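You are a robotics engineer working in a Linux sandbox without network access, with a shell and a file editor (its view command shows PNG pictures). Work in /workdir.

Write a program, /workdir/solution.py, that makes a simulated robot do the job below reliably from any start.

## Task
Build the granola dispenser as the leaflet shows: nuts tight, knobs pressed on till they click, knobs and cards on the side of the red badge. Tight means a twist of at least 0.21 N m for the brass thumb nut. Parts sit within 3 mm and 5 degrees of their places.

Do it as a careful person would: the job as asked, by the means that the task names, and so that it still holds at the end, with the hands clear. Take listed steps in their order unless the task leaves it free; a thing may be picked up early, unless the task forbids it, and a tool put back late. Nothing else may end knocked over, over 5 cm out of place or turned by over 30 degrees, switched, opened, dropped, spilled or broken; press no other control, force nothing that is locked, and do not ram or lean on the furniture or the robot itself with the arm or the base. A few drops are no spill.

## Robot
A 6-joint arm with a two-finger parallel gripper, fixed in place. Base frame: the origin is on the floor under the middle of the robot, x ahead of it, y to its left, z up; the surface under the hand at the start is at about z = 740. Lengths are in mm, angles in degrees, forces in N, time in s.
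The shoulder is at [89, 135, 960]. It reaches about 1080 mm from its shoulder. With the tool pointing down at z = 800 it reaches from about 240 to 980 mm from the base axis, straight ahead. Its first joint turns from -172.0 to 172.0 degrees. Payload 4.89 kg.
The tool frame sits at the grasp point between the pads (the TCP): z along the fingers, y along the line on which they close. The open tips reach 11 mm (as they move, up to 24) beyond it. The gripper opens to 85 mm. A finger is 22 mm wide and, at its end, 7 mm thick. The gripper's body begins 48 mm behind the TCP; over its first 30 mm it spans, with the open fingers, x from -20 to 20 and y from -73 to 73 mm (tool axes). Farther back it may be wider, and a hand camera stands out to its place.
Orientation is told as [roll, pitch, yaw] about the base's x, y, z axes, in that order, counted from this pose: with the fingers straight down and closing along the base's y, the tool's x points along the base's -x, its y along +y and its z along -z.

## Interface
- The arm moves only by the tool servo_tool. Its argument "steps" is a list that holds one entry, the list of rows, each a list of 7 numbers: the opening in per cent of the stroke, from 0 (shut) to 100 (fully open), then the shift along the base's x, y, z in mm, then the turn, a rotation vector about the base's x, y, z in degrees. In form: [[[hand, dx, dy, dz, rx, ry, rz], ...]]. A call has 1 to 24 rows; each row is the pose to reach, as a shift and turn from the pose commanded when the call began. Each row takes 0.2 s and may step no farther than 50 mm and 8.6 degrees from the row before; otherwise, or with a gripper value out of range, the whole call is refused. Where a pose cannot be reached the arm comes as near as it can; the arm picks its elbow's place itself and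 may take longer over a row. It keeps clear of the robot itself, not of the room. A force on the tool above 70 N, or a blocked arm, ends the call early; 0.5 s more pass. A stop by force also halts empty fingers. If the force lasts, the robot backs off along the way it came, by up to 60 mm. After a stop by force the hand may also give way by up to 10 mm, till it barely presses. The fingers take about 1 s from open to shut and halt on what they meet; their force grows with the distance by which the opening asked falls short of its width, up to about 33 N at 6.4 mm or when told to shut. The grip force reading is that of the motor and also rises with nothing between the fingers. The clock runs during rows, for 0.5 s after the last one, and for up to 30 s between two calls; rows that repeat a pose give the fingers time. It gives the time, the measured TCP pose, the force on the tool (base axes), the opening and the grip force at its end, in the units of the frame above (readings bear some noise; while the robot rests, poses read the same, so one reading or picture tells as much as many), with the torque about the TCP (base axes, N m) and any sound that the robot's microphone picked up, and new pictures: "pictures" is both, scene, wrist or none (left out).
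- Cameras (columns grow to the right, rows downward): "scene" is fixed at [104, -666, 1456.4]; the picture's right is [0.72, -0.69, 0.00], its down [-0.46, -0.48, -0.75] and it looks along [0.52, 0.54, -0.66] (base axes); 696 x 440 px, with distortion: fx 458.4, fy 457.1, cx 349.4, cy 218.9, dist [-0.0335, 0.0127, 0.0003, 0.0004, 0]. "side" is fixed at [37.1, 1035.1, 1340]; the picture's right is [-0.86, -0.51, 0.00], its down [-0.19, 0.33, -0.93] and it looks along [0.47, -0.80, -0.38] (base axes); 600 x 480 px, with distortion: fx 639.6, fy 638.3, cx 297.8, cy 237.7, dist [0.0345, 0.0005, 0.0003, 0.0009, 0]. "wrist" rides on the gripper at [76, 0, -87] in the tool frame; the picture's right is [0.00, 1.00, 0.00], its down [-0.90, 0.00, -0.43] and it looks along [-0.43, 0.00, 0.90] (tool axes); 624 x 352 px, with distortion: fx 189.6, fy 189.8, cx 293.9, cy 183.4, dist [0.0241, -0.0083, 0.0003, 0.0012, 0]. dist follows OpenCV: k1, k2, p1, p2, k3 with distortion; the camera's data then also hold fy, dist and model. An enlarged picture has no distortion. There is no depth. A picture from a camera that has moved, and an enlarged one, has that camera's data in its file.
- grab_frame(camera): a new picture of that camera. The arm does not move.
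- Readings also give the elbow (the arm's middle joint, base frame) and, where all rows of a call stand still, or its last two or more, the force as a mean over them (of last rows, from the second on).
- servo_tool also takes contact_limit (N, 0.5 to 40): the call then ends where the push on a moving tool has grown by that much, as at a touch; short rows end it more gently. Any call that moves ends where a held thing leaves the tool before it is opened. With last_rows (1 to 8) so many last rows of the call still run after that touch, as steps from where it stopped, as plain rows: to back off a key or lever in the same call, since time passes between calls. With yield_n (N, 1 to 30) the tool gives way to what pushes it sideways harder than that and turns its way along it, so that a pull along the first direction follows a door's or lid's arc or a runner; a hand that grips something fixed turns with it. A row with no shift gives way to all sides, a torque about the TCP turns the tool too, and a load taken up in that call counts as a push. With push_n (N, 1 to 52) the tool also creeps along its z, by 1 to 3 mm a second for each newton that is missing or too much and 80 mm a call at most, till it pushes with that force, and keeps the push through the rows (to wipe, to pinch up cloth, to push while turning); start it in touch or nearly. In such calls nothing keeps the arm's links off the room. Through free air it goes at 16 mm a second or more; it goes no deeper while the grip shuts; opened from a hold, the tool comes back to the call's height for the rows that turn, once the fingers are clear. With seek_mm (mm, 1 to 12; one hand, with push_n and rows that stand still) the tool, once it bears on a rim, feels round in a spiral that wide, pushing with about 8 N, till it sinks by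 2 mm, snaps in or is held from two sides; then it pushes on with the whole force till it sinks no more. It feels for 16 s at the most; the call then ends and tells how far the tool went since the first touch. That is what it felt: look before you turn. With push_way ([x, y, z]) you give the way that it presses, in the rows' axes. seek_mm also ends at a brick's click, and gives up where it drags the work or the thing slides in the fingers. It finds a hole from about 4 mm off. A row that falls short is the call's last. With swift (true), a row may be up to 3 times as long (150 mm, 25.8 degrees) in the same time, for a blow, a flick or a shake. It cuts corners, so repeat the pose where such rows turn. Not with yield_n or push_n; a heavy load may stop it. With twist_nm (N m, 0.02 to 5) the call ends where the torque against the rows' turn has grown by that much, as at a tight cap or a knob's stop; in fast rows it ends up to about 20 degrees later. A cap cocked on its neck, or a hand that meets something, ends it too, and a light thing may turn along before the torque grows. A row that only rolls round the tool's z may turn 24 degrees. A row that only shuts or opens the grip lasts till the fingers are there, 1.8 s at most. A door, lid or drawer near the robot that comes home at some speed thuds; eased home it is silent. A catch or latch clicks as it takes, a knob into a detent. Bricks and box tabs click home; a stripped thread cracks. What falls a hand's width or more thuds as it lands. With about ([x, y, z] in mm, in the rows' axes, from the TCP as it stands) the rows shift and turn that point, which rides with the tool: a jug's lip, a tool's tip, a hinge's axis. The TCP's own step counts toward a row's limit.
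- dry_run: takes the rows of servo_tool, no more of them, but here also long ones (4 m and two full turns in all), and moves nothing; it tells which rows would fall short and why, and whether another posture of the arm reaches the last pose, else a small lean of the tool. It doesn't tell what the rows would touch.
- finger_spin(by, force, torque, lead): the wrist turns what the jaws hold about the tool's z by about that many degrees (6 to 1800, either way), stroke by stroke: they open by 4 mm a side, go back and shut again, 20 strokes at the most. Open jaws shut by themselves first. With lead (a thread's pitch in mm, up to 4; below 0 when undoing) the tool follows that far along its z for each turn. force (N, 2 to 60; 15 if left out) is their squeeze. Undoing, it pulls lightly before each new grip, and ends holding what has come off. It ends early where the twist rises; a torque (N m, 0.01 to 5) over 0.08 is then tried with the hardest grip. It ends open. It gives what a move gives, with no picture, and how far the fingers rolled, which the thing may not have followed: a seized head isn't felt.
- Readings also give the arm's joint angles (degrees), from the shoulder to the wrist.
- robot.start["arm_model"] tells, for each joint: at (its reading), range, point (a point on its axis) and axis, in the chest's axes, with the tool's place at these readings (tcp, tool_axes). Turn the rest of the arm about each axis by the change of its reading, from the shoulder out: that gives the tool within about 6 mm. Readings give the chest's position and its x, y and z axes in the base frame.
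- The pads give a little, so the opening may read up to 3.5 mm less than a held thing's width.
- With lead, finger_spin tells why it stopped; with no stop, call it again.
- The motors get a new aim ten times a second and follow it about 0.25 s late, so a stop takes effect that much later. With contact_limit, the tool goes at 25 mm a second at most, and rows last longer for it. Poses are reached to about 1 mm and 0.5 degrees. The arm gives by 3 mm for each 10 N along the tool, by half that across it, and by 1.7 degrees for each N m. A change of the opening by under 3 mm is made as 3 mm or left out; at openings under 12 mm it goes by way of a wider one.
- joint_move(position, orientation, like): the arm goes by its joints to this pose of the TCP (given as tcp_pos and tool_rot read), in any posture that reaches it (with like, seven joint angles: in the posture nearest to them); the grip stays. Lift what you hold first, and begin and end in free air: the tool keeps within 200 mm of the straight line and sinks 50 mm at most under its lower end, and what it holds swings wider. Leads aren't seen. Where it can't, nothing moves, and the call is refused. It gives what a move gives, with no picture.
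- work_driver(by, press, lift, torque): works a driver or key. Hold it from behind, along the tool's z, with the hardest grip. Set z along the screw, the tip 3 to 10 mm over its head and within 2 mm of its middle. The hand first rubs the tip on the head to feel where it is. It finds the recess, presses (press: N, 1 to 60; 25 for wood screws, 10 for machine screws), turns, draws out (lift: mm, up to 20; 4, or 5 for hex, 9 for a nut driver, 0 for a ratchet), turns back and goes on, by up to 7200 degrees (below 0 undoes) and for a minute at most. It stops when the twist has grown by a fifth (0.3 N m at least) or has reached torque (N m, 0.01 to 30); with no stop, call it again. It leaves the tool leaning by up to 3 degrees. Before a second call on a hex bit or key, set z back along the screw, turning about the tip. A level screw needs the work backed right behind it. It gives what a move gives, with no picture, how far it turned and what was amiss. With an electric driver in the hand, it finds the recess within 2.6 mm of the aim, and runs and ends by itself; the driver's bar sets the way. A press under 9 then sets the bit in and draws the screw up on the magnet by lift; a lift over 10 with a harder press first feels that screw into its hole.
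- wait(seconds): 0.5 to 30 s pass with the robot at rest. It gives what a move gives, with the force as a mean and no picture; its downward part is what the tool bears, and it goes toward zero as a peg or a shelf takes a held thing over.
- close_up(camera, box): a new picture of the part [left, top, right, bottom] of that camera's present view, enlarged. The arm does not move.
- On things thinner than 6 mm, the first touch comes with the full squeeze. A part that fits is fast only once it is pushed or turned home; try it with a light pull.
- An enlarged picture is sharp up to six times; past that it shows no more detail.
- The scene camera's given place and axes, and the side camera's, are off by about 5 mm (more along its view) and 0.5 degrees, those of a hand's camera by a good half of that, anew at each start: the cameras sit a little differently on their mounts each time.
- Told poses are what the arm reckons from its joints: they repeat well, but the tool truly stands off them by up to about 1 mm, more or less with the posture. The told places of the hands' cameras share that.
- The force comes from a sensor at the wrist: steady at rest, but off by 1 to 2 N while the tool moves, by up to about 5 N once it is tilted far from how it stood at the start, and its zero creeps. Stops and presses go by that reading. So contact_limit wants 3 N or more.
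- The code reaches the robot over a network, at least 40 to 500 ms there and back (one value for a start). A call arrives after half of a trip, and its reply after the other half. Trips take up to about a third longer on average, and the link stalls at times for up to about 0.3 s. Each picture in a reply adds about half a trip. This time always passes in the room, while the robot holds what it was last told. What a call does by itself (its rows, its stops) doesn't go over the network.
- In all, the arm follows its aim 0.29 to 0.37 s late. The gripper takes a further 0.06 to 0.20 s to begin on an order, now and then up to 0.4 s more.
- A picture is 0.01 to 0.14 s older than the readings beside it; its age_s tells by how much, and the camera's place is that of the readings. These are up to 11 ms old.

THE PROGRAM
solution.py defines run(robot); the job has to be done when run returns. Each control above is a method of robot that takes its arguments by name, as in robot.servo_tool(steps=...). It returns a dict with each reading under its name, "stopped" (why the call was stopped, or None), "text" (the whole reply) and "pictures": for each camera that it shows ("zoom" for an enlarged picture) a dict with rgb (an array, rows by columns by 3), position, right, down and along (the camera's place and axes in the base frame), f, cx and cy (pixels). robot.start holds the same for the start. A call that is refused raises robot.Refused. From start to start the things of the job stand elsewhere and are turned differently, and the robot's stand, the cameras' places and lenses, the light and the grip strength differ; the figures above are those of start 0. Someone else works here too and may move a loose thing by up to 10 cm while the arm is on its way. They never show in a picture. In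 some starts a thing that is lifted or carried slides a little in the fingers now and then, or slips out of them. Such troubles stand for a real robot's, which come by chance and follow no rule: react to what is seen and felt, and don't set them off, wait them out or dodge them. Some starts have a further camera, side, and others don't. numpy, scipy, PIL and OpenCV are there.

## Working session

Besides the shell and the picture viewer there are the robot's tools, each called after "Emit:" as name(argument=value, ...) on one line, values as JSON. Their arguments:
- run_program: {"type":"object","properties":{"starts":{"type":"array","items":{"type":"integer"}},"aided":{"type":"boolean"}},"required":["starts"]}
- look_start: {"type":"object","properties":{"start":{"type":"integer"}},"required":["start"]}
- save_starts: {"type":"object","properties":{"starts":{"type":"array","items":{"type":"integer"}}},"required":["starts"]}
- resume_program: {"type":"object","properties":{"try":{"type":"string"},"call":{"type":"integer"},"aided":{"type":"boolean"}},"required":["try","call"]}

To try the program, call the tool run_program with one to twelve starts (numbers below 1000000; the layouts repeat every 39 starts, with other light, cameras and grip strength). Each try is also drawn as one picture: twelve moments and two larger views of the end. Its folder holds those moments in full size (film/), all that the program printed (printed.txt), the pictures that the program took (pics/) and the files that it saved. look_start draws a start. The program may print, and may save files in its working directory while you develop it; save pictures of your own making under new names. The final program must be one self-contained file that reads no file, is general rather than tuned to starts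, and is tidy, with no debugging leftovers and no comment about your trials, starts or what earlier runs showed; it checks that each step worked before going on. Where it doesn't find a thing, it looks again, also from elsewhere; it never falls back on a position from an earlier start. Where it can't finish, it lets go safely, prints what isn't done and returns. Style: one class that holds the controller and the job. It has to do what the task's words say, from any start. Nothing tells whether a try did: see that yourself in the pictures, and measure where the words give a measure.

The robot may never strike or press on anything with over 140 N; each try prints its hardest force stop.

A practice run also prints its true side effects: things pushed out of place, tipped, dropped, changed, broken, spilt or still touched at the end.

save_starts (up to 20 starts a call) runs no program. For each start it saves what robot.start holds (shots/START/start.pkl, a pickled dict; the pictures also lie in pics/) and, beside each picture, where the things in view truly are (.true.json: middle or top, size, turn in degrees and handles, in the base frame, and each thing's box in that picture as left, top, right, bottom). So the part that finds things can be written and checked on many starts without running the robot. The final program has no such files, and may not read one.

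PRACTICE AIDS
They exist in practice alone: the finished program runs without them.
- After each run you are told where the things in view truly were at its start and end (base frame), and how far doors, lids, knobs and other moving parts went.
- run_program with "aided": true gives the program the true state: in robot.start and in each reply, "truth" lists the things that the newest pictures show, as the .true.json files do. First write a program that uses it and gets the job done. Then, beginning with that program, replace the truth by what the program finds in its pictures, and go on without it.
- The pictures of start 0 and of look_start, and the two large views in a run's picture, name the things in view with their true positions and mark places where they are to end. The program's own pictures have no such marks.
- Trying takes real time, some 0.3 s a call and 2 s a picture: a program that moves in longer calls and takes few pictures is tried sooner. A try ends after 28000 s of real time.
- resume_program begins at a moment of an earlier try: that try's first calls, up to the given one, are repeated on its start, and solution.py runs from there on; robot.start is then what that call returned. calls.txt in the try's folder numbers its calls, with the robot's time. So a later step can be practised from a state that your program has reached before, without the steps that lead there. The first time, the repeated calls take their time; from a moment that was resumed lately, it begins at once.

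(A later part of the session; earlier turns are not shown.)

```bash
cd /workdir/dev && cat job.py | head -420
```

```text
    # ------------------------------------------------------------ finding the kit

    @property
    def corner(self):
        return np.array([*self.origin, self.table])

    def all(self, name):
        return [thing for thing in self.things if thing.kind == name]

    def sweep(self, aside=0.0):
        """Pictures of the table, row by row, toward where the fixed camera looks or so many degrees aside of that."""
        yaw = self.heading + aside
        rows = [[(x, y, self.table) for y in (range(600, -601, -300), range(-450, 451, 300))[row % 2]]
                for row, x in enumerate(range(340, 1000, 160))]
        return self.scan([(point, 450, yaw) for point in apply(pose(yaw=yaw), sum(rows, []))])

    def map_table(self, views, masks):
        """Lays a plan of cells over the table; returns those that the views show bare."""
        cells = plan_points(np.array([*self.arm.root[:2] - RANGE, self.table]), (int(2 * RANGE / CELL),) * 2)
        bare = seen_bare(views, masks, cells) & (np.linalg.norm(cells - self.arm.root, axis=2) < RANGE)
        top = table_top(bare)
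        j, i, wide, long = cv2.boundingRect(np.uint8(grown(top, 40)))
        self.origin, self.top = cells[i, j, :2], top[i:i + long, j:j + wide]
        return bare[i:i + long, j:j + wide]

    def survey(self):
        """Finds the table, the kit's parts, the leaflet and whatever else stands about."""
        views = []
        for aside in (0, -25, 25):
            views += self.sweep(aside)
            masks = bare_masks(views)
            bare = self.map_table(views, masks)
            found = detect(views, {name: count for name, (count, _) in KIT.items()}, self.corner, grown(self.top, 15))
            missing = [name for name, (count, _) in KIT.items() for _ in range(count - sum(t.kind == name for t in found))]
            if not missing:
                break
        if 'stand' in missing or 'bridge' in missing:
            raise Trouble('not found: ' + ', '.join(missing))
        stand = next(thing for thing in found if thing.kind == 'stand')
        found += find_leaflet(bare | ~self.top | covered(found, self.corner, self.top.shape, 4), self.corner, stand.T[:3, 3])
        found += strangers(views, masks, self.top & ~bare & ~covered(found, self.corner, self.top.shape, 18), self.corner)
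        found += [thing_of(name, stand.T, doubtful=True) for name in missing]
        self.things = found + [thing_of('card', stand.T, slot=slot, side=side, colour=colour)
                               for slot, side, colour in zip(SLOTS, (-1, 1), (ORANGE, TEAL))]
        self.sort_cards()
        log('found', [(t.kind, *t.T[:2, 3].round(), round(yaw_of(t.T))) for t in found], missing)  # dev
        return views

    def calibrate(self):
        """Learns how the camera truly sits on the hand, and the table's height, by seeing the bridge from all sides."""
        bridge, = self.all('bridge')
        sights = [(0, 0, 380), (0, 30, 270), (0, -25, 270), (90, 0, 270), (170, 0, 270), (0, 0, 250), (-90, 0, 270)]
        views = self.scan([(bridge.T[:3, 3], height, yaw, tilt) for yaw, tilt, height in sights], points_of(bridge))
        if len(views) < 5:
            return False
        T, correction = calibration(bridge.shape, bridge.T, views)
        log('calibration', fmt(T), fmt(correction), np.array([fit(bridge.shape, T, [view], 1.0)[1] for view in views]))  # dev
        if min(fit(bridge.shape, T, [view], 1.0)[1] for view in views) < SURE:
            return False
        for thing in self.things:
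            thing.T = pose(z=T[2, 3] - self.table) @ thing.T
        self.correction, self.table, bridge.T = correction, T[2, 3], pose(*T[:3, 3], yaw_of(T))
        return True

    def prepare(self):
        """Finds everything, calibrates the camera and corrects the places that were found before that."""
        for _ in range(3):
            views = self.survey()
            if self.calibrate():
                break
        else:
            raise Trouble('the camera could not be calibrated')
        for view in views:
            view.T = view.told @ self.correction
        for thing in self.others():
            if thing.kind in KIT and thing.kind != 'bridge':
                T, score = fit(thing.shape, thing.T, showing(views, thing.T[:3, 3]), 8, FLAT if KINDS[thing.kind].period else (0, 1))
                thing.T = T if score > 0.3 else thing.T
        self.sort_cards()
        self.built['stand', 0], = self.all('stand')

    def locate_stand(self, yaw, reach):
        """Measures the stand by its studs or the nuts on them, each from close above; tells whether they are there."""
        stand, ends = self.built['stand', 0], []
        for side in (-1, 1):
            mark = self.built.get(('nut', side)) or thing_of('stud', stand.T @ pose(side * STUD_X))
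            top = apply(stand.T, (side * STUD_X, 0, STUD_TOP))
            if self.measure(mark, self.scan([(top, 140, yaw)], round_about(top, 3 * reach)), reach):
                ends.append(mark.T[:2, 3])
        if len(ends) < 2 or abs(np.linalg.norm(ends[1] - ends[0]) - 2 * STUD_X) > 2:
            return False
        log('   studs apart', np.linalg.norm(ends[1] - ends[0]))  # dev
        before, stand.T = stand.T, pose(*np.mean(ends, axis=0), self.table, np.degrees(np.arctan2(*(ends[1] - ends[0])[::-1])))
        self.built |= {('stud', side): thing_of('stud', stand.T @ pose(side * STUD_X)) for side in (-1, 1)}
        if max(apart(before @ pose(x), stand.T @ pose(x)) for x in (-STUD_X, STUD_X)) > 1.2:
            log('   stand moved', fmt(inverse(before) @ stand.T))  # dev
            for name, side, on, place in STEPS:
                if (name, side) in self.built:
                    settle_in(self.built[name, side], self.support(on, side).T @ place)
        return True

    def support(self, name, side):
        return self.built.get((name, side)) or self.built[name, 0]

    def sort_cards(self):
        """Keeps the cards that are still in the holder with it."""
        holder, = self.all('holder')
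        cards = [card for card in self.all('card') if card.slot is not None]
        holder.shape = holder_shape([card.slot for card in cards])
        for card in cards:
            card.T = holder.T @ card.slot

    # ------------------------------------------------------------ finding what has been moved or has fallen

    def sightings(self, thing, views, centre, radius, levels, hunches=()):
        """Where the views may show the thing within radius of centre, its lowest point so high above the table."""
        low, high = (np.clip((centre[:2] + side * radius - self.origin) / CELL, 0, self.top.shape).astype(int) for side in (-1, 1))
        corner, known = self.corner + (*CELL * low, levels[0]), [t for t in self.others(thing) if t.shape]
        table = (grown(self.top, 15) & ~covered(self.all('easel'), self.corner, self.top.shape, 0))[low[0]:high[0], low[1]:high[1]]
        if not table.size or not views:
            return []
        allowed = np.array([table & (level < 8 or covered(known, corner, table.shape, 30, self.table + level - 12))
                            for level in levels])
        allowed = allowed[:max(1, allowed.any((1, 2)).sum())]
        twins, distinct = [other for other in known if other.kind == thing.kind], []
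        for option in lying(thing, [discount(view, known) for view in views], corner, allowed, self.table, hunches):
            if all(np.linalg.norm(middle_of(thing.shape, option.T) - middle_of(thing.shape, other.T)) > 22 for other in twins + distinct):
                distinct.append(option)
        for o in distinct[:3]: log('   sighting', thing.kind, radius, levels, middle_of(thing.shape, o.T), 'tilt %.0f share %.2f colour %.2f merit %.1f' % (tilt_of(o.T), o.share, o.colour, o.merit))  # dev
        return distinct

    def guesses(self, thing, views, likely):
        """Where a lost thing may be: in one of these likely poses, near by, on something else, or anywhere."""
        last = thing.T
        yield from (T for T in likely if apart(T, last) < 70)
        for radius, levels in ((280, range(0, 16, LAYER)), (130, range(16, 290, LAYER)), (2000, range(0, 4, LAYER))):
            options = self.sightings(thing, views if radius < 2000 else self.sweep(), last[:3, 3], radius, levels)
            yield from (option.T for option in options[:3] if option.merit > 0.5)

    def confirm(self, thing, guess, least=0.64):
        """Looks closely at a guess from several sides; tells whether the thing is there and notes how it lies."""
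        middle, size = middle_of(thing.shape, guess), np.linalg.norm(np.ptp(corners_of(thing.shape), axis=0)) / 2
        level = max(0, int(corners_of(thing.shape, guess)[:, 2].min() - self.table) - 8)
        views = self.scan([(middle, 170 + size, yaw, tilt) for yaw, tilt in ((90, 22), (0, 0), (0, 28), (-90, 22))],
                          round_about(middle, size + 25))
        options = self.sightings(thing, views, middle, 30, range(level, level + 28, LAYER), [guess])
        if options: log('   confirm', thing.kind, len(views), fmt(options[0].T), keep=(thing.shape, views[len(views) // 2], options[0].T))  # dev
        best = options and options[0]
        if not best or best.share + best.colour / 4 < least - 0.14 * (thing.kind == 'hopper') or best.colour < 0.25 or best.merit < 3:
            return False
        thing.T, thing.doubtful = right_way_up(thing.kind, best.T, views, self.table), False
        self.things = [t for t in self.things if t.kind != 'stranger' or apart(t.T, thing.T) > 30]
        if thing.kind == 'card' and in_place(thing, self.all('holder')[0].T @ SLOTS[thing.side > 0]):
            thing.slot = SLOTS[thing.side > 0]
        self.sort_cards()
        return True

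    def follow_neighbours(self, thing, views):
        """Finds the loose parts near a lost thing that the views don't show in their places any more."""
        moved = []
        for other in self.others():
            seeing = showing(views, other.T[:3, 3])
            if other.kind in KIT and other.kind != 'stand' and not other.built and len(seeing) > 1 and apart(other.T, thing.T) < 220:
                score = fit_lying(other.shape, other.T, [self.screen(view, other) for view in seeing])[1]
                if score < 0.33: log('   neighbour', other.kind, round(score, 2))  # dev
                moved += [other] * bool(score < 0.33)
        for other in moved:
            other.doubtful = True
        for other in moved:
            if not any(self.confirm(other, guess) for guess in self.guesses(other, views, [other.T])):
                other.doubtful = False

    def look_for(self, thing):
        """Finds a thing that isn't where it was thought to be, looking again from elsewhere if need be."""
        log('look for', thing.kind, fmt(thing.T))  # dev
        last = np.array([*thing.T[:2, 3], self.table])
        for height, yaw, least in ((380, 0, 0.64), (270, 90, 0.58), (320, -90, 0.54)):
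            views = self.scan([(last + (x, y * way, 0), height, yaw) for x, way in ((-140, 1), (0, -1), (140, 1)) for y in (-90, 90)])
            self.follow_neighbours(thing, views)
            if any(self.confirm(thing, guess, least) for guess in self.guesses(thing, views, thing.likely)):
                return
        raise Impasse(f'the {thing.kind} is not to be found')

    # ------------------------------------------------------------ choosing holds

    def comfort(self, hand, exact, rough, width, boxes):
        """A cost for standing at these shifts from a pose, which grows as things come near; infinite if it can't be done."""
        rooms, joints = [], []
        for rank, step in enumerate([*exact, *rough]):
            T = drawn_in(self.arm, shift(step) @ hand, 60 * (rank >= len(exact)))
            rooms.append(self.room(T, width, boxes))
            if rooms[-1] is None or min(rooms[-1]) < 0:
                return np.inf
            joints.append(posture(self.arm, T).joints)
        return np.maximum(0, (3, 10, 25) - np.min(rooms, axis=0)) @ (2, 1, 1) + max(0, 28 - np.min(joints, 0)[2]) / 3 + abs(joints[0][5]) / 50

    def choose(self, part, holds, goals, out, depth):
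        """The best of these holds with the best of its goals, which the part slides into against out; None if none will do."""
        boxes, best, least = self.obstacles(part), None, np.inf
        above = out * (depth + 30)
        for hold in sorted(holds, key=lambda hold: hold.cost):
            cost = hold.cost
            if cost < least - 1 and part is not self.held:
                pick, rough = part.T @ hold.meet, [hold.come * 30, hold.come * 60, hold.come * hold.hover, Z * 12, Z * 12 + hold.come * 30]
                cost += self.comfort(pick, (0 * Z, hold.come * hold.near), rough, hold.way.opening, boxes)
                cost += 30 * sum(np.linalg.norm((pick - T)[:3, 3]) < 10 and abs(pick[:3, 1] @ T[:3, 1]) > 0.9 for T in self.blocked)
            for goal, more in goals(hold) if cost < least - 1 else ():
                put = goal @ hold.grasp
                total = cost + more + tilt_of(put) / 10
                if total < least - 1:
                    total += self.comfort(put, (0 * Z, out * (depth + 4)), (above, (*above[:2], 70)), hold.way.opening - 2, boxes)
                    if total < least:
                        best, least = Record(**vars(hold), goal=goal, total=total), total
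        return best

    def plan_building(self, part, home):
        """A plan to take the part straight to its place; of fallen parts only cards and knobs can have one."""
        if part.kind == 'card' and part.slot is None or part.kind == 'knob' and tilt_of(part.T) > UPRIGHT:
            holds = lying_holds(part)
        else:
            leans = {'nut': (0,), 'knob': (45, 40, 50, 35, 55, 30, 60, -45)}.get(part.kind, LEANS)
            holds = standing_holds(part, leans) if tilt_of(part.T) < UPRIGHT else []
        return self.choose(part, holds, lambda hold: seats(part, home, hold.grasp), home[:3, 2], KINDS[part.kind].depth)

    def roominess(self, part, *shunned):
        """How well each cell of the table suits the part: roomy, in easy reach, away from the stand and these things."""
        cells, size = plan_points(self.corner, self.top.shape), abs(part_balls(part.kind)[:, :2]).max()
        free = np.pad(self.top & ~covered(self.others(part), self.corner, self.top.shape, 0), 1)
        return (np.minimum(CELL * cv2.distanceTransform(np.uint8(free), cv2.DIST_L2, 3)[1:-1, 1:-1], 60 + 2 * size)
                - np.maximum(0, abs(np.linalg.norm((cells - self.arm.root)[..., :2], axis=2) - 560) - 130) / 3
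                - sum(np.maximum(0, 330 - np.linalg.norm(cells - t.T[:3, 3], axis=2)) / 4 for t in (*self.all('stand'), *shunned)))

    def plan_parking(self, part, holds, *shunned):
        """A plan to set the part down on a roomy spot of the table, as nearly upright as may be."""
        cells, places = plan_points(self.corner, self.top.shape), []
        merit = self.roominess(part, *shunned) - np.linalg.norm(cells - part.T[:3, 3], axis=2) / 30
        for _ in range(3):
            places.append(cells.reshape(-1, 3)[merit.argmax()])
            merit[np.linalg.norm(cells - places[-1], axis=2) < 60] = -np.inf
        boxes = self.obstacles(part)

        def goals(hold):
            return ((T, cost) for T, cost in parkings(part, places, hold) if gaps(moved_balls(T, part_balls(part.kind)), boxes).min() > 8)
        return self.choose(part, holds, goals, Z, 0)

    def plan_dragging(self, part):
        """Where to put the shut finger tips on a part that can't be taken, and how to draw it to a better spot."""
        boxes, merit, points = self.obstacles(part), self.roominess(part), apply(part.T, surface_of(part.kind))
        balls, middle = np.pad(points[::1 + len(points) // 300], ((0, 0), (0, 1))), middle_of(part.shape, part.T)
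        near = middle + 8 * unit(self.arm.root - middle)
        top = min(points[points[:, 2] > points[:, 2].max() - 2], key=lambda point: np.linalg.norm(point - near))
        hands = [hand for hand in touches(self.arm, top) if self.comfort(hand, (0 * Z,), (Z * 40,), 0, boxes) < np.inf]
        least, best, most = min(gaps(balls, boxes).min() - 1.5, 6), None, 20

        def merit_at(point):
            return merit[tuple(np.clip((point[:2] - self.origin) / CELL, 0, np.array(merit.shape) - 1).astype(int))]

        for way in (pose(yaw=yaw)[:3, 0] for yaw in range(0, 360, 20)):
            steps = list(itertools.takewhile(lambda step: gaps(moved_balls(shift(step), balls), boxes).min() > least,
                                             np.arange(15, 121, 15)[:, None] * way))
            for count, hand in itertools.product(range(len(steps), 1, -2), hands):
                start, gain = shift(-4 * way) @ hand, merit_at(middle + steps[count - 1]) - merit_at(middle) + 15 * hand[2, 2]
                if gain > most:
                    gain -= self.comfort(start, [0 * Z] + steps[:count], (Z * 40, steps[count - 1] + Z * 40), 0, boxes) / 3
                    best, most = ((start, steps[count - 1]), gain) if gain > most else (best, most)
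        return best

    # ------------------------------------------------------------ picking up

    def sighted(self, thing, reach):
        """Corrects the thing's place from a new picture; tells whether it is there and faces as was thought."""
        view = self.look_at(thing)
        if not self.measure(thing, [view], reach):
            return False
        self.sort_cards()
        if thing.kind == 'hopper' and tilt_of(thing.T) < UPRIGHT:
            before, thing.T = thing.T, facing('hopper', thing.T, [view])[0]
            return abs(wrap(yaw_of(thing.T) - yaw_of(before))) < 45
        return True

    def take(self, part, plan):
        """Takes the part up as planned."""
        log('TAKE', part.kind, fmt(part.T), 'lean %.0f -> %.0f' % (tilt_of(part.T @ plan.grasp), tilt_of(plan.goal @ plan.grasp)), 'to tilt %.0f' % tilt_of(plan.goal), plan.goal[:2, 3], 'cost %.1f' % plan.total, 'PARK' * part.parked, 'width', plan.way.width, 't', self.reply['t'])  # dev
        self.plan, mark = plan, part if part.slot is None else self.all('holder')[0]

        def off(distance):
            return shift(plan.come * distance) @ part.T @ plan.meet

        self.travel(off(plan.hover), plan.way.opening)
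        if self.sighted(mark, 7):
            self.line(off(plan.hover))
            if not self.feel(off(plan.near), 5) and self.sighted(mark, 2.5):
                self.line(off(plan.near))
                if not self.feel(off(0), 5) and self.grip(part, plan.way):
                    self.feel(shift(Z * (KINDS[part.kind].depth * (part.kind == 'card') + 12)) @ self.aim, 15)
                    self.line(shift(plan.come * 30) @ self.aim, 12)
                    return
            self.blocked.append(off(0))
            self.set_opening(plan.way.opening)
            self.line(shift(plan.come * (plan.hover - (self.aim - off(0))[:3, 3] @ plan.come)) @ self.aim)
        mark.doubtful, mark.parked, mark.likely = True, False, ()
        raise Trouble(f'the {part.kind} could not be picked up')

    def grip(self, part, way):
        """Shuts the fingers on the part and notes how it sits in them; tells whether they have it."""
        card, squeezed = part.kind == 'card', part.kind == 'seal' and way.width > 20
        if card and way.width > 20 and self.feel(shift(Z * -4) @ self.aim, 3):
            self.line(shift(Z * 0.9) @ self.aim)
        self.set_opening(way.width - 7 if squeezed else 0)
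        log('   grip', self.width, self.reply['finger_force'], self.force)  # dev
        if not -3.6 < self.width - way.width + 6 * squeezed < 1.6 or self.width < EMPTY:
            return False
        if squeezed:
            part.shape = placed(part.shape, way.T @ np.diag([1, self.width / way.width, 1, 1]) @ inverse(way.T))
        turned = self.plan.meet @ inverse(self.plan.grasp)
        part.T = part.T @ turned
        view = self.look_at(part)
        free = (1,) if part.slot is not None else (1, 5) if part.kind == 'catcher' else None
        self.measure(part, [view], 2.5 + abs(yaw_of(turned)) / 8, free)
        part.likely, part.slot = [self.plan.goal] * (part.kind != 'knob') + [part.T] * card, None
        part.grasp, part.width, self.held = inverse(part.T) @ view.hand, self.width, part
        log('   grasp off plan', fmt(inverse(self.plan.grasp) @ part.grasp))  # dev
        part.look, part.clarity = self.seen_in_hand(view, inverse(part.grasp))
        if tilt_of(view.hand) > 20 and part.clarity > 0.7 and part.kind in ('chute', 'housing', 'seal', 'lid'):
            part.grasp = inverse(part.look)         # a slanting view depends too much on the table's height
        self.sort_cards()
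        return True

    def seen_in_hand(self, view, guess, reach=1.5, free=(0, 1, 2, 4, 5)):
        """The held part's pose in the hand's frame as this view shows it, and how well it shows it."""
        free = [way for way in free if way or self.held.kind != 'wheel']      # too little of it shows to tell its distance
        pads = pose(z=8 - tip_reach(self.width)) @ turn(Y * np.degrees(np.arctan2(guess[0, 2], guess[2, 2])))
        form = placed(self.held.shape, inverse(pads) @ guess)
        view.blockers = apply(view.hand, view.fingers)
        moved, score = fit(form, view.hand @ pads, [view], reach, free, 1.5 * reach)
        seen = inverse(view.hand) @ moved @ inverse(pads) @ guess
        log('   in hand', fmt(inverse(view.hand @ pads) @ moved), round(score, 2), keep=(self.held.shape, view, view.hand @ seen))  # dev
        return seen, score

    def follow_slide(self, view):
        """Notes where the held part has slid to if that suits the view clearly better; returns how well it is seen."""
        part = self.held
        seen, score = part.look, self.seen_in_hand(view, part.look, free=(1, 5))[1]
        for free in (None, (0, 2, 4), (0, 2, 5)):
            if not free or score < max(SURE, part.clarity - 0.08):
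                other, better = self.seen_in_hand(view, self.seen_in_hand(view, part.look, 9, free)[0] if free else part.look)
                across = np.linalg.norm((inverse(part.look) @ other @ part.grasp)[:2, 3] - part.grasp[:2, 3])
                if better > score + 0.04 + 0.05 * np.sqrt(across):
                    seen, score = other, better
        if score >= SURE - 0.1:
            part.grasp, part.look = part.grasp @ part.look @ inverse(seen), seen
        return score

    def keep_hold(self, view):
        """Makes sure that the held part is still in the fingers, and follows it if it has slid there."""
        part = self.held
        if part.doubtful and self.width > EMPTY:
            return
        there = abs(self.width - part.width) < 1.5
        if there and not (part.kind == 'card' and part.width < 20):
            there = self.follow_slide(view) >= SURE + 0.1 or part.kind != 'seal'
        part.T = view.hand @ inverse(part.grasp)
        if not there:
            part.doubtful, part.parked, part.shape = True, False, KINDS[part.kind].shape
            self.set_opening(0)
            self.held = part if self.width > EMPTY else None
            raise Trouble(f'the {part.kind} slipped {"in" if self.held else "out of"} the fingers')

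    # ------------------------------------------------------------ putting down

    def line_up(self, support, place):
        """Brings the held part to 4 mm before its way in; returns its pose when home."""
        part, out = self.held, (support.T @ place)[:3, 2]
        depth, measured = KINDS[part.kind].depth, support.kind in ('stand', 'housing', 'hopper', 'wheel')
        over = shift(out * (depth + 30)) @ support.T @ place @ part.grasp
        aside = shift(unit(over[:3, 0] * (1, 1, 0)) * 45) @ over
        room = self.room(aside, self.width, self.obstacles(), moved_balls(inverse(part.grasp), part_balls(part.kind)))
        self.travel(aside if not measured and room and min(room) > 8 else over)
        view = self.look_at(part, support)
        self.keep_hold(view)
        if not measured:
            self.measure(support, [view])
        back = shift(support.T[:3, 1] * 4 * (part.kind == 'lid'))
        self.line(back @ shift(out * (depth + 30)) @ support.T @ place @ part.grasp, 15)
        self.feel(back @ shift(out * (depth + 4)) @ support.T @ place @ part.grasp)
        self.keep_hold(self.look_at(part))
        return support.T @ place

    def offset_from(self, home):
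        """Where the held part is, in the frame of its pose when home."""
        return (inverse(home) @ self.hand @ inverse(self.held.grasp))[:3, 3]

    def lower(self, home, spread):
        """Feels the held part's way in, following slopes and trying round where it meets a rim; tells whether it is in."""
        part, out = self.held, home[:3, 2]
        depth = KINDS[part.kind].depth
        past = {'card': -0.5, 'knob': 7}.get(part.kind, 2.5)
        enough = {'card': 12, 'knob': 7}.get(part.kind, np.clip(0.3 * depth, 1.3, 3.5))
        clear = depth + 3
        for probe in SLIT_PROBES if part.kind == 'card' else spread * PROBES:
            self.line(home @ shift(probe + Z * clear) @ part.grasp, 3)
            free = self.force
            for _ in range(4):
                self.feel(home @ shift(probe - Z * past) @ part.grasp)
                log('   short', self.offset_from(home), (self.force - free) @ home[:3, :3])  # dev
                if self.offset_from(home)[2] < enough:
                    return True
                push = (self.force - free) @ home[:3, :3] * (1, 1, 0)
                if np.linalg.norm(push) < 1.2:
                    break
                probe = probe + 0.5 * unit(push)
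                self.servo([shift(home[:3, :3] @ unit(push) * 0.5) @ self.aim])
            clear = min(clear, self.offset_from(home)[2] + 3 + 3 * (part.kind == 'knob'))
            self.feel(shift(out * 3) @ self.aim, 10)
        return False

    def bring_home(self, support, place):
        for spread in (1.2, 2.4, 1.6):
            home = self.line_up(support, place)
            if self.lower(home, spread):
```

```bash
cd /workdir/dev && sed -n 420,624p job.py
```

```text
            if self.lower(home, spread):
                return home
            self.feel(home @ pose(z=KINDS[self.held.kind].depth + 10) @ self.held.grasp, 10)
        raise Trouble(f'the {self.held.kind} does not go in')

    def let_go(self, out=Z):
        part, self.held = self.held, None
        part.T, part.shape = self.hand @ inverse(part.grasp), KINDS[part.kind].shape
        self.set_opening(self.plan.way.opening)
        self.feel(shift(out * 25) @ self.aim, 6)
        self.line(shift(Z * 45) @ self.aim)

    def put_down(self, goal):
        """Sets the held part down on the table in this pose; from a tilted one it topples and has to be found again."""
        part = self.held
        self.travel(shift(Z * 45) @ goal @ part.grasp)
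        self.keep_hold(self.look_at(part))
        self.line(shift(Z * 40) @ goal @ part.grasp)
        self.feel(shift(Z * -6) @ goal @ part.grasp, 3)
        part.doubtful, part.likely = part.doubtful or tilt_of(goal) > UPRIGHT or part.kind == 'card', ()
        self.let_go(Z if tilt_of(goal) < UPRIGHT else self.hand[:3, 2])
        if not part.doubtful:
            part.T = pose(*part.T[:2, 3], self.table, yaw_of(part.T))

    def drag(self, part, start, step):
        """Draws the part over the table under the finger tips; it then has to be found again."""
        log('DRAG', part.kind, fmt(start), step)  # dev
        self.travel(shift(Z * 40) @ start, 0)
        self.feel(shift(Z * -10) @ start, 3)
        self.servo([shift(step * share) @ self.aim for share in np.clip(np.arange(-5, 19) / 18, 0, 1)], push_n=4, push_way=[0, 0, -1])
        self.aim = self.hand.copy()
        log('   dragged', fmt(self.hand), self.force)  # dev
        part.T, part.doubtful, part.parked, part.likely = shift((self.hand - start)[:3, 3] * (1, 1, 0)) @ part.T, True, False, ()
        self.feel(shift(Z * 45) @ self.aim, 12)

    def seat(self, support, place):
        """Lowers the held part into its place and lets go."""
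        self.bring_home(support, place)
        self.let_go()

    def screw_on(self, support, place):
        """Sets the held nut on its stud and turns it tight."""
        nut, home, turned = self.held, self.bring_home(support, place), 0
        self.held = None
        for by, torque in TIGHTENING:
            turned += self.spin(by=by, torque=torque, lead=PITCH)
            tight = 'torque' in (self.reply['stopped'] or '')
            if tight:
                break
            self.feel(home @ pose(z=-min(NUT_TRAVEL, PITCH * turned / 360)) @ self.plan.grasp, 10)
        if tight and turned > 1500:
            self.line(shift(Z * 70) @ self.aim)
            return
        if tight:
            self.spin(by=-(turned + 300), lead=-PITCH)
            self.set_opening(self.plan.way.opening)
        nut.T, nut.doubtful = home, True
        self.line(shift(Z * 70) @ self.aim)
        raise Trouble('the nut did not run down its thread')

    def spin(self, **how):
        """Turns what is between the fingers; returns how far they rolled."""
        reply = self.note(self.robot.finger_spin(force=20, **how))
        log('   spin', self.hand[:3, 3], reply['fingers rolled'], reply['stopped'], reply['moment'])  # dev
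        self.aim, self.opening = self.hand.copy(), max(self.width, 36)
        return reply['fingers rolled']

    def press_on(self, support, place):
        """Presses the held knob on its spindle till it clicks, and draws the wheel back to the middle of its play."""
        home = self.bring_home(support, place)
        for limit in (4, 6, 8, 10, None):
            if 'snap' in self.reply['text']:
                break
            if limit is None:
                self.feel(home @ pose(z=KNOB_DEPTH + 10) @ self.held.grasp, 15)
                raise Trouble('the knob did not click')
            self.feel(home @ pose(z=-7) @ self.held.grasp, limit)
            log('   short', self.offset_from(home), self.force)  # dev
        self.feel(shift(home[:3, 2] * WHEEL_PLAY / 2) @ self.aim, 5)
        self.shaken = True
        log('   back', self.offset_from(home), self.force)  # dev
        self.let_go(self.hand[:3, 2])

    def locate(self, support, plan):
        """Measures a support that is hard to see past a held part, while the hand is still empty."""
        yaw = yaw_of(plan.goal @ plan.grasp)
        if support.kind == 'stand':
            if not self.locate_stand(yaw, 4):
                support.doubtful = True
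                raise Trouble('the stand is not where it was')
        elif support.kind in ('housing', 'hopper'):
            top = apply(support.T, Z * support.boxes[0][3])
            views = self.scan([(top, 150, yaw + more) for more in (-60, 60, 0)], points_of(support))
            self.measure(support, views, 2.5, least=FAINT)
        elif support.kind == 'wheel':
            self.travel(plan.goal @ pose(z=KNOB_DEPTH + 4) @ plan.grasp, plan.way.opening)
            self.measure(support, [self.look_at(support)], 2.5, (0, 2))
            self.line(shift(Z * 40) @ self.aim @ pose(z=25))

    def fit_in(self, part, plan, support, place):
        """Takes the part as planned, builds it in at that place on its support and makes sure that it is there."""
        spot, fasten = inverse(support.T) @ plan.goal, {'nut': self.screw_on, 'knob': self.press_on}.get(part.kind)
        self.locate(support, plan)
        self.take(part, plan)
        (fasten or self.seat)(support, spot)
        settle_in(part, support.T @ place)
        seen = fasten or self.measure(part, [self.look_at(part)])
        if not seen or part.kind == 'catcher' and not in_place(part, support.T @ place):
            part.shape, part.built, part.doubtful = KINDS[part.kind].shape, False, True
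            raise Trouble(f'the {part.kind} is not seen in its place')

    # ------------------------------------------------------------ the job

    def tidy_up(self):
        """Puts down what is still in the hand after some trouble, finds what is missing and sees to the stand's place."""
        if self.held:
            self.keep_hold(self.look_at(self.held))
            plan = self.plan_parking(self.held, [Record(way=self.plan.way, grasp=self.held.grasp, cost=0)])
            if plan is None:
                raise Trouble(f'no room to put the {self.held.kind} down')
            self.put_down(plan.goal)
        for thing in self.things:
            if thing.doubtful:
                self.look_for(thing)
        if self.shaken and ('bridge', 0) in self.built:
            self.locate_stand(self.heading, 14)
        self.shaken = False

    def plan_without(self, part, home, things):
        """A plan to build the part in or else to stand it up in the open, as it would be with these things gone."""
        kept, self.things = self.things, [t for t in self.things if not any(t is gone for gone in things)]
        ready = part.parked and abs(tilt_of(part.T) - 90 * (part.kind == 'knob')) < UPRIGHT
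        plan = self.plan_building(part, home) or (None if ready else self.plan_parking(part, lying_holds(part)))
        self.things = kept
        return plan

    def make_way(self, part, home):
        """Stands the part up where there is room to take it, or moves a loose part out of the way, or drags it out."""
        loose = [t for t in self.others(part) if t.kind in KIT and KINDS[t.kind].pinches and not t.built]
        loose.sort(key=lambda thing: min(apart(thing.T, part.T), apart(thing.T, home)))
        thing, plan = part, self.plan_without(part, home, [])
        if plan is None:
            needed = loose[:5] if self.plan_without(part, home, loose[:5]) else []
            for spare in needed[::-1]:
                fewer = [t for t in needed if t is not spare]
                needed = fewer if self.plan_without(part, home, fewer) else needed
            thing, plan = next(((t, plan) for t in needed for plan in [self.plan_parking(t, lying_holds(t), part)] if plan), (part, None))
        if plan:
            thing.parked = True
            self.take(thing, plan)
            return self.put_down(plan.goal)
        plan = self.plan_dragging(part)
        if plan is None:
            raise Impasse(f'the {part.kind} is out of reach')
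        return self.drag(part, *plan)

    def step(self, name, side, on, place):
        """Does one step of the leaflet, or what is needed before it can be done."""
        support, stand = self.support(on, side), self.built['stand', 0]
        home = support.T @ place
        parts = sorted((part for part in self.all(name) if not part.built and part.side != -side or not side),
                       key=lambda part: -side * (inverse(stand.T) @ part.T)[0, 3])
        parts = [part for part in parts if part.likely or tilt_of(part.T) > UPRIGHT] or parts
        part = parts[0]
        if name in ('nut', 'knob') or not in_place(part, home):
            part, plan = next(((part, plan) for part in parts for plan in [self.plan_building(part, home)] if plan), (part, None))
            if plan is None:
                return self.make_way(part, home)
            self.fit_in(part, plan, support, place)
        else:
            settle_in(part, home)
        self.built[name, side] = part

    def build(self):
        """Goes through the leaflet, trying each step again after trouble."""
        for name, side, on, place in STEPS:
            if (name, side) not in self.built: checkpoint(self, name, side)  # dev
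            for _ in range(ATTEMPTS):
                if (name, side) not in self.built:
                    try:
                        self.tidy_up()
                        self.step(name, side, on, place)
                    except Trouble as trouble:
                        log('TROUBLE', trouble); checkpoint(self, 'tr', CALLS[0], 0)  # dev
                        print(f'While fitting the {name}: {trouble}.')
                        self.shaken = True
            if (name, side) not in self.built:
                raise Impasse(f'the {name} could not be fitted')

    def withdraw(self):
        """Lets go of anything still held, after setting it on what is below, and takes the hand away."""
        if self.held:
            while not self.feel(shift(Z * -40) @ self.aim) and self.aim[2, 3] > self.table:
                continue
            self.let_go()
        self.travel(pose(*self.arm.root[:2], self.table, self.heading) @ pose(450, 0, 480))

    def run(self):
        for stage in (lambda: (self.prepare(), self.build()), self.withdraw):
            try:
                stage()
            except (Trouble, Impasse, self.robot.Refused) as trouble:
                print(f'Stopped: {trouble}.')
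        undone = [f'{SIDES[side]}{name}' for name, side, _, _ in STEPS if (name, side) not in self.built]
        print('Not done: ' + ', '.join(undone) + '.' if undone else 'The dispenser is built.')
```

```bash
cd /workdir/dev && cat ctl.py dbg.py
```

```text
from find import *


TABLE = 740.0                   # the table's height until it has been measured
RANGE = 1200.0                  # the table is mapped so far from the robot
SKY = 110.0                     # all that is loose is lower than this
SURE = 0.52                     # the share of its edges that a thing has to show
FAINT = 0.38                    # the same for a fallen thing or a clear hopper
EMPTY = 1.0                     # shut fingers with nothing between them read less than this
PROBES = np.array([0 * X] + [pose(yaw=yaw)[:3, 0] for yaw in range(0, 360, 60)])
SIDESTEPS = [pose(yaw=yaw)[:3, 0] * size for size in (15, 35, 70) for yaw in range(0, 360, 45)]
SLIT_PROBES = [Y * y for y in (0, 0.8, -0.8, 1.6, -1.6, 2.4, -2.4)]
# Turns and the twists to stop at: all are above the 0.21 N m needed, the later ones within reach of a weak grip.
TIGHTENING = (240, 0.3), (1000, 0.3), (1000, 0.3), (300, 0.28), (300, 0.26), (500, 0.25), (1000, 0.24), (1000, 0.24)
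ATTEMPTS = 12
SIDES = {-1: 'left ', 0: '', 1: 'right '}
LEANS = (0, 15, -15, 25, -25, 35, -35, 45, -45, 55, -55)


class Trouble(Exception):
    """A step did not work out."""


class Impasse(Exception):
    """The job can't go on."""


class DispenserBuilder:
    """Drives the arm and builds the granola dispenser."""

    def __init__(self, robot):
        self.robot = robot
        self.arm = arm_of(robot.start['arm_model'], np.array(robot.start['chest position']))
        self.note(robot.start)
        self.aim = self.hand.copy()
        self.opening = self.width
        self.lens = view_of(robot.start['pictures']['wrist'])
        self.mount = inverse(self.hand) @ self.lens.told
        self.correction = np.eye(4)
        self.table = TABLE
        scene = view_of(robot.start['pictures']['scene'])
        self.heading = np.degrees(np.arctan2(*landing(scene, scene.T[None, :3, 2], TABLE)[0, ::-1]))
        self.things = [thing_of('stranger', pose(z=TABLE, yaw=self.heading), boxes=[(600, 1200, 0, 290, 860, 0)])]
        self.held = self.origin = self.top = self.plan = None
        self.built, self.blocked, self.shaken = {}, [], False

    # ------------------------------------------------------------ moving

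    def note(self, reply):
        self.hand = shift(reply['tcp_pos'])
        self.hand[:3, :3] = Rotation.from_euler('xyz', reply['tool_rot'], degrees=True).as_matrix()
        self.width, self.force = reply['width'], np.array(reply['ft_force'])
        self.reply = reply
        return reply

    def servo(self, poses, **options):
        """Sends the hand through these poses; returns why it stopped early, or None."""
        while poses:
            rows = []
            for T in poses[:24]:
                rotvec = rotvec_of(T @ inverse(self.aim))
                if np.linalg.norm(rotvec) > 165:
                    break
                rows.append([self.opening / 0.85, *(T[:3, 3] - self.aim[:3, 3]), *rotvec])
            rows = np.round(rows, 3)
            rows[:, 0] = np.clip(rows[:, 0], 0, 100)
            reply = self.note(self.robot.servo_tool(steps=[rows.tolist()], pictures='none', **options))
            if reply['stopped']:
                log('   stop', 'touch' if 'as was asked' in reply['stopped'] else reply['stopped'], self.force, *heard(reply))  # dev
                self.aim = self.hand.copy()
                if self.held and 'left the tool' in reply['stopped']:
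                    self.note(self.robot.wait(seconds=0.5))
                    self.keep_hold(self.look_at(self.held))
                return reply['stopped']
            if heard(reply): log('   heard', heard(reply))  # dev
            self.aim, poses = poses[len(rows) - 1], poses[len(rows):]
        return None

    def ends(self, goal):
        a, b = coordinates(self.aim), coordinates(goal)
        b[5] = a[5] + wrap(b[5] - a[5])
        return a, b

    def glide(self, poses):
        """A move through free air; the aim learns from where the hand comes to rest."""
        stopped = self.servo(poses + poses[-1:])
        if stopped:
            raise Trouble('the arm was stopped: ' + stopped)
        a, b = self.ends(self.hand)
        self.aim = pose_at(a + (b - a) * (1 if abs(b - a).max() > 2.5 else 0.25))

    def line(self, goal, step=30.0):
        self.glide([pose_at(c) for c in eased(*self.ends(drawn_in(self.arm, goal)), step)])

    def feel(self, goal, limit=4.0):
        """Creeps toward goal; tells whether something stopped the hand on the way."""
        for _ in range(3):
            a, b = self.ends(goal)
            count = int(np.clip(max(np.linalg.norm(b[:3] - a[:3]), np.linalg.norm(b[3:] - a[3:])) / 2, 1, 24))
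            stopped = self.servo([pose_at(c) for c in np.linspace(a, b, count + 1)[1:]], contact_limit=limit)
            if stopped and "row's line" in stopped:
                way = b[:3] - a[:3]
                self.aim = pose_at(a + (b - a) * ((self.hand[:3, 3] - a[:3]) @ way) / max(way @ way, 1))
            if stopped or np.linalg.norm((self.hand - goal)[:3, 3]) < 5 + 0.3 * limit:
                return bool(stopped)
            log('   fell short', fmt(inverse(goal) @ self.hand), self.reply['text'][-400:])  # dev
            self.aim = self.hand.copy()
        return True

    def set_opening(self, width):
        self.opening = width
        if self.servo([self.aim]):
            self.servo([self.aim] * 5)

    # ------------------------------------------------------------ finding clear ways

    def others(self, *but):
        """The things whose places are known, but for these."""
        return [t for t in self.things if not t.doubtful and not any(t is other for other in but)]

    def obstacles(self, *but):
        return boxes_of(self.others(self.held, *but))

    def room(self, hand, width, boxes, load=None, floor=0.0):
        """Least gaps of the pads, the hand with its load and the arm to the boxes and the table; None if out of reach."""
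        arm = posture(self.arm, hand)
        if arm is None:
            return None
        balls = np.vstack([moved_balls(hand, hand_balls(width))] + ([] if load is None else [moved_balls(hand, load)]) + [arm.balls])
        gap = np.minimum(gaps(balls, boxes), balls[:, 2] - balls[:, 3] - self.table - floor)
        return gap[:24].min(), gap[24:-len(arm.balls)].min(), gap[-len(arm.balls):].min()

    def route(self, start, goal, width, load=None, sidesteps=SIDESTEPS):
        """Corners of a clear way from start to goal: aside if need be, up, across above all that is loose, and down."""
        boxes = self.obstacles()
        a, b = coordinates(start), coordinates(goal)
        ends = [self.room(T, width, boxes, load) for T in (start, goal)]
        if ends[1] is None:
            return None
        need = [min(end) - 1 if end else -np.inf for end in ends]
        arms = [posture(self.arm, T) for T in (start, goal)]
        expected = wrap(b[5] - a[5]) if arms[0] is None else (arms[1].joints - arms[0].joints) @ (1, 0, 0, 0, 0, -1)
        b[5] = a[5] + expected + wrap(b[5] - a[5] - expected)

        def clear(p, q, least, floor=0.0):
            count = 2 + int(np.linalg.norm(q[:3] - p[:3]) / 15 + (np.linalg.norm(q[3:5] - p[3:5]) + abs(q[5] - p[5])) / 8)
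            rooms = (self.room(pose_at(c), width, boxes, load, floor) for c in np.linspace(q, p, count)[:-1])
            return least == -np.inf or all(room is not None and min(room) >= least for room in rooms)

        def raised(c, height):
            top = drawn_in(self.arm, shift(Z * max(height - c[2], 0)) @ pose_at(c), 250)
            return np.r_[top[:3, 3], c[3:]]

        for least in (20, 8):
            for height in np.arange(min(a[2], b[2]), self.table + 560, 20):
                over_a, over_b = raised(a, height), raised(b, height)
                middle = raised((over_a + over_b) / 2, height)
                for way in ([over_a, over_b], [over_a, middle, over_b]):
                    if all(clear(p, q, least, SKY - 10) and clear(p, p, least, SKY - 10) for p, q in zip(way, way[1:])) \
                            and clear(a, over_a, min(need[0], 4)) and clear(over_b, b, min(need[1], 4)):
                        return [a] + way + [b]
        for step in sidesteps:
            aside = a + np.r_[step, 0, 0, 0]
            if clear(a, aside, min(need[0], 4)) and clear(aside, raised(aside, a[2] + 150), 4):
                rest = self.route(pose_at(aside), goal, width, load, ())
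                return rest and [a] + rest
        return None

    def travel(self, goal, opening=None):
        """Takes the hand, and what it holds, to goal by a clear way."""
        width = self.width if opening is None else max(opening, self.width)
        load = self.held and moved_balls(inverse(self.held.grasp), part_balls(self.held.kind))
        goal = drawn_in(self.arm, goal)
        corners = self.route(self.aim, goal, width, load)
        if corners is None:
            raise Trouble('no clear way for the arm')
        legs = [[pose_at(c) for c in eased(p, q, 30 if self.held else 42)] for p, q in zip(corners, corners[1:]) if abs(q - p).max() > 1e-6]
        if opening is not None and opening != self.opening:
            if self.aim[2, 3] < self.table + 280 and len(legs) > 1:
                self.glide(legs.pop(0))
            self.opening = opening
        self.glide(sum(legs, []) or [goal])

    # ------------------------------------------------------------ looking

    def look(self, points=None):
        """A picture from the hand's camera, enlarged to these points or to the part that the fingers leave free."""
        size = np.array(self.lens.size)
        if points is None:
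            middle, half = np.array([self.lens.c[0], size[1] / 4 + 10]), size / 4
        else:
            self.lens.T = self.hand @ self.mount @ self.correction
            pixels = np.clip(project(self.lens, points), 0, size)
            half = size / 2 * np.clip(((np.ptp(pixels, axis=0) + 16) / size).max(), 1 / 6, 1)
            middle = np.clip((pixels.min(0) + pixels.max(0)) / 2, half, size - half)
        box = [int(v) for v in np.r_[middle - half, middle + half]]
        view = view_of(self.robot.close_up(camera='wrist', box=box)['pictures']['zoom'])
        view.hand, view.fingers = view.T @ inverse(self.mount), hand_faces(self.width)
        view.hand[:3, 3] = self.hand[:3, 3]
        view.told = view.hand @ self.mount
        view.T = view.told @ self.correction
        view.blockers = apply(view.hand, view.fingers)
        if self.held:
            self.held.T = view.hand @ inverse(self.held.grasp)
        return view

    def look_at(self, *things):
        if self.held:
            self.held.T = self.hand @ inverse(self.held.grasp)
        return self.look(np.vstack([points_of(thing) for thing in things]))

    def screen(self, view, thing):
        """Tells the view what may hide this thing."""
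        near = [t for t in self.others(thing) if t.shape and apart(t.T, thing.T) < 170 and (t.kind, thing.kind) != ('stand', 'stud')]
        view.blockers = np.concatenate([apply(view.hand, view.fingers)] + [apply(t.T, t.shape.faces) for t in near])
        return view

    def measure(self, thing, views, reach=3.0, free=None, least=SURE):
        """Corrects the place of a thing from these views; tells whether they show it there."""
        views, fallen = [self.screen(view, thing) for view in views], tilt_of(thing.T) > UPRIGHT and not thing.built
        turns = fallen or KINDS[thing.kind].period and not (thing.kind == 'wheel' and thing.built)
        T, score = (fit_lying if fallen else fit)(thing.shape, thing.T, views, reach, free or (FLAT if turns else (0, 1)))
        log('   measure', thing.kind, 'moved', fmt(inverse(thing.T) @ T), round(score, 2), keep=views and (thing.shape, views[-1], T))  # dev
        seen = score >= (FAINT if fallen or thing.kind == 'hopper' else least)
        if seen:
            thing.T = T
        return seen

    def vantage(self, point, height, yaw=0.0, tilt=0.0):
        """A pose from which the camera sees the point from that height, as nearly from above as the arm allows."""
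        inward = np.cross(unit((point - self.arm.root) * (1, 1, 0)), Z)
        boxes = self.obstacles()
        for rise, slant in itertools.product((0, 60, 130), range(0, 50, 4)):
            hand = (shift(point) @ turn(inward * slant) @ pose(yaw=yaw) @ turn(Y * tilt)
                    @ pose(z=(height + rise) / np.cos(np.radians(slant))) @ turn(Y * 5) @ shift(-self.mount[:3, 3]))
            room = self.room(hand, self.width, boxes, floor=SKY - 10)
            if room and min(room) > 20 and posture(self.arm, hand).joints[2] > 25:
                return hand
        return None

    def scan(self, sights, points=None):
        """Pictures from all of these vantages (point, height, yaw, tilt) that the arm can get to."""
        views = []
        for sight in sights:
            hand = self.vantage(*sight)
            if hand is not None and self.route(self.aim, hand, self.width) is not None:
                self.travel(hand, 0)
                views.append(self.look(points))
        return views
import pickle, os, traceback
np.set_printoptions(precision=2,suppress=True,linewidth=170)
SAVE=[]; CALLS=[0]; LOG=[]
def fmt(T): return '%s r%s'%(T[:3,3],rotvec_of(T))
def heard(r): return [l for l in r['text'].split('\n') if l.startswith('heard')]
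def log(*a,keep=None):
    tag=''
    if keep:
        v=Record(**{k:x for k,x in vars(keep[1]).items() if k!='tone'}); v.blockers=np.float32(v.blockers); SAVE.append((keep[0],v,keep[2])); tag=' #%d'%(len(SAVE)-1)
    line='%4d '%CALLS[0]+' '.join(str(x) for x in a).replace('np.float64','')+tag
    LOG.append(line); open('log.txt','a').write(line+'\n')
def checkpoint(j,name,side,say=1):
    d={k:v for k,v in vars(j).items() if k not in('robot','prepare')}; d['reply']={k:v for k,v in j.reply.items() if k!='pictures'}
    pickle.dump((CALLS[0],d),open('ck_%s%d.pkl'%(name,side),'wb')); say and log('checkpoint',name,side)
class Counting:
    def __init__(s,r): s.r=r; s.start=r.start; s.Refused=r.Refused
    def __getattr__(s,n):
        f=getattr(s.r,n)
        def g(**k):
            CALLS[0]+=1; r=f(**k)
            if 'tcp_pos' in r: open('trace.txt','a').write('%d %s %s %s -> %s %s F%s M%s w%.1f %s %s\n'%(CALLS[0],n,{a:b for a,b in k.items() if a not in('steps','pictures')},('%dx'%len(k['steps'][0])+str(np.array(k['steps'][0][-1]))) if 'steps' in k else '',r['tcp_pos'],r['tool_rot'],r['ft_force'],r['moment'],r['width'],(r['stopped'] or '')[:200],heard(r)))
            return r
        return g
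def run(robot):
    robot=Counting(robot); j=None
    try:
        if os.path.exists('/workdir/dev/RESUME'):
            CALLS[0],d=pickle.load(open('/workdir/runs/'+open('/workdir/dev/RESUME').read().strip(),'rb'))
            j=DispenserBuilder.__new__(DispenserBuilder); vars(j).update(d); j.robot=robot
            for t in j.things+list(j.built.values()):
                old=vars(t); vars(t).update(vars(thing_of(t.kind,t.T))|old)
                if old.get('home'): t.built=True
                if t.kind in KIT and not t.built and t.kind!='holder' or t.kind in('card','lid'): t.shape=KINDS[t.kind].shape
            for t,side,c in zip(j.all('card'),(-1,1),(ORANGE,TEAL)): t.side,t.colour=side,c
            for k,v in dict(blocked=[],shaken=False,heading=0,origin=np.array([250,-900])).items(): vars(j).setdefault(k,v)
            if os.path.exists('/workdir/dev/EXP.py'): exec(open('/workdir/dev/EXP.py').read(),globals()|dict(j=j))
            else: j.prepare=lambda:0; j.run()
        else:
            j=DispenserBuilder(robot)
            if os.path.exists('/workdir/dev/EXP.py'): exec(open('/workdir/dev/EXP.py').read(),globals()|dict(j=j))
            else: j.run()
    except Exception: log(traceback.format_exc()); print(traceback.format_exc().strip().split('\n')[-1][:200])
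    finally:
        pickle.dump(SAVE,open('save.pkl','wb'))
if os.path.exists('/workdir/dev/DROP'):
    import random
    _travel,_glide=DispenserBuilder.travel,DispenserBuilder.glide
    DROP=eval(open('/workdir/dev/DROP').read())
    def travel(s,goal,opening=None):
        p=s.held; s.dropping=False
        if p and not getattr(p,'tested',0):
            p.tested=1; random.seed(int(abs(p.T[:3,3].sum()*1000))+DROP.get('seed',0)); s.dropping=random.random()<DROP.get(p.kind,0)
        _travel(s,goal,opening)
    def glide(s,poses):
        if not getattr(s,'dropping',0): return _glide(s,poses)
        s.dropping=False; k=random.randint(min(2,len(poses)-1),len(poses)-1); rows=[]
        poses=(poses+poses[-1:]*3)[:k+3]
        if len(poses)>24: s.servo(poses[:-24]); poses=poses[-24:]
        for i,T in enumerate(poses): rows.append([min(100,s.plan.way.opening/0.85) if i>=len(poses)-3 else s.opening/0.85,*(T[:3,3]-s.aim[:3,3]),*rotvec_of(T@inverse(s.aim))])
        s.note(s.robot.servo_tool(steps=[np.round(rows,3).tolist()],pictures='none')); s.aim=s.hand.copy(); s.opening=s.plan.way.opening
        log('DROPPED',s.held.kind,(s.hand@inverse(s.held.grasp))[:3,3]); s.note(s.robot.wait(seconds=0.5)); s.keep_hold(s.look_at(s.held))
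    DispenserBuilder.travel,DispenserBuilder.glide=travel,glide
```

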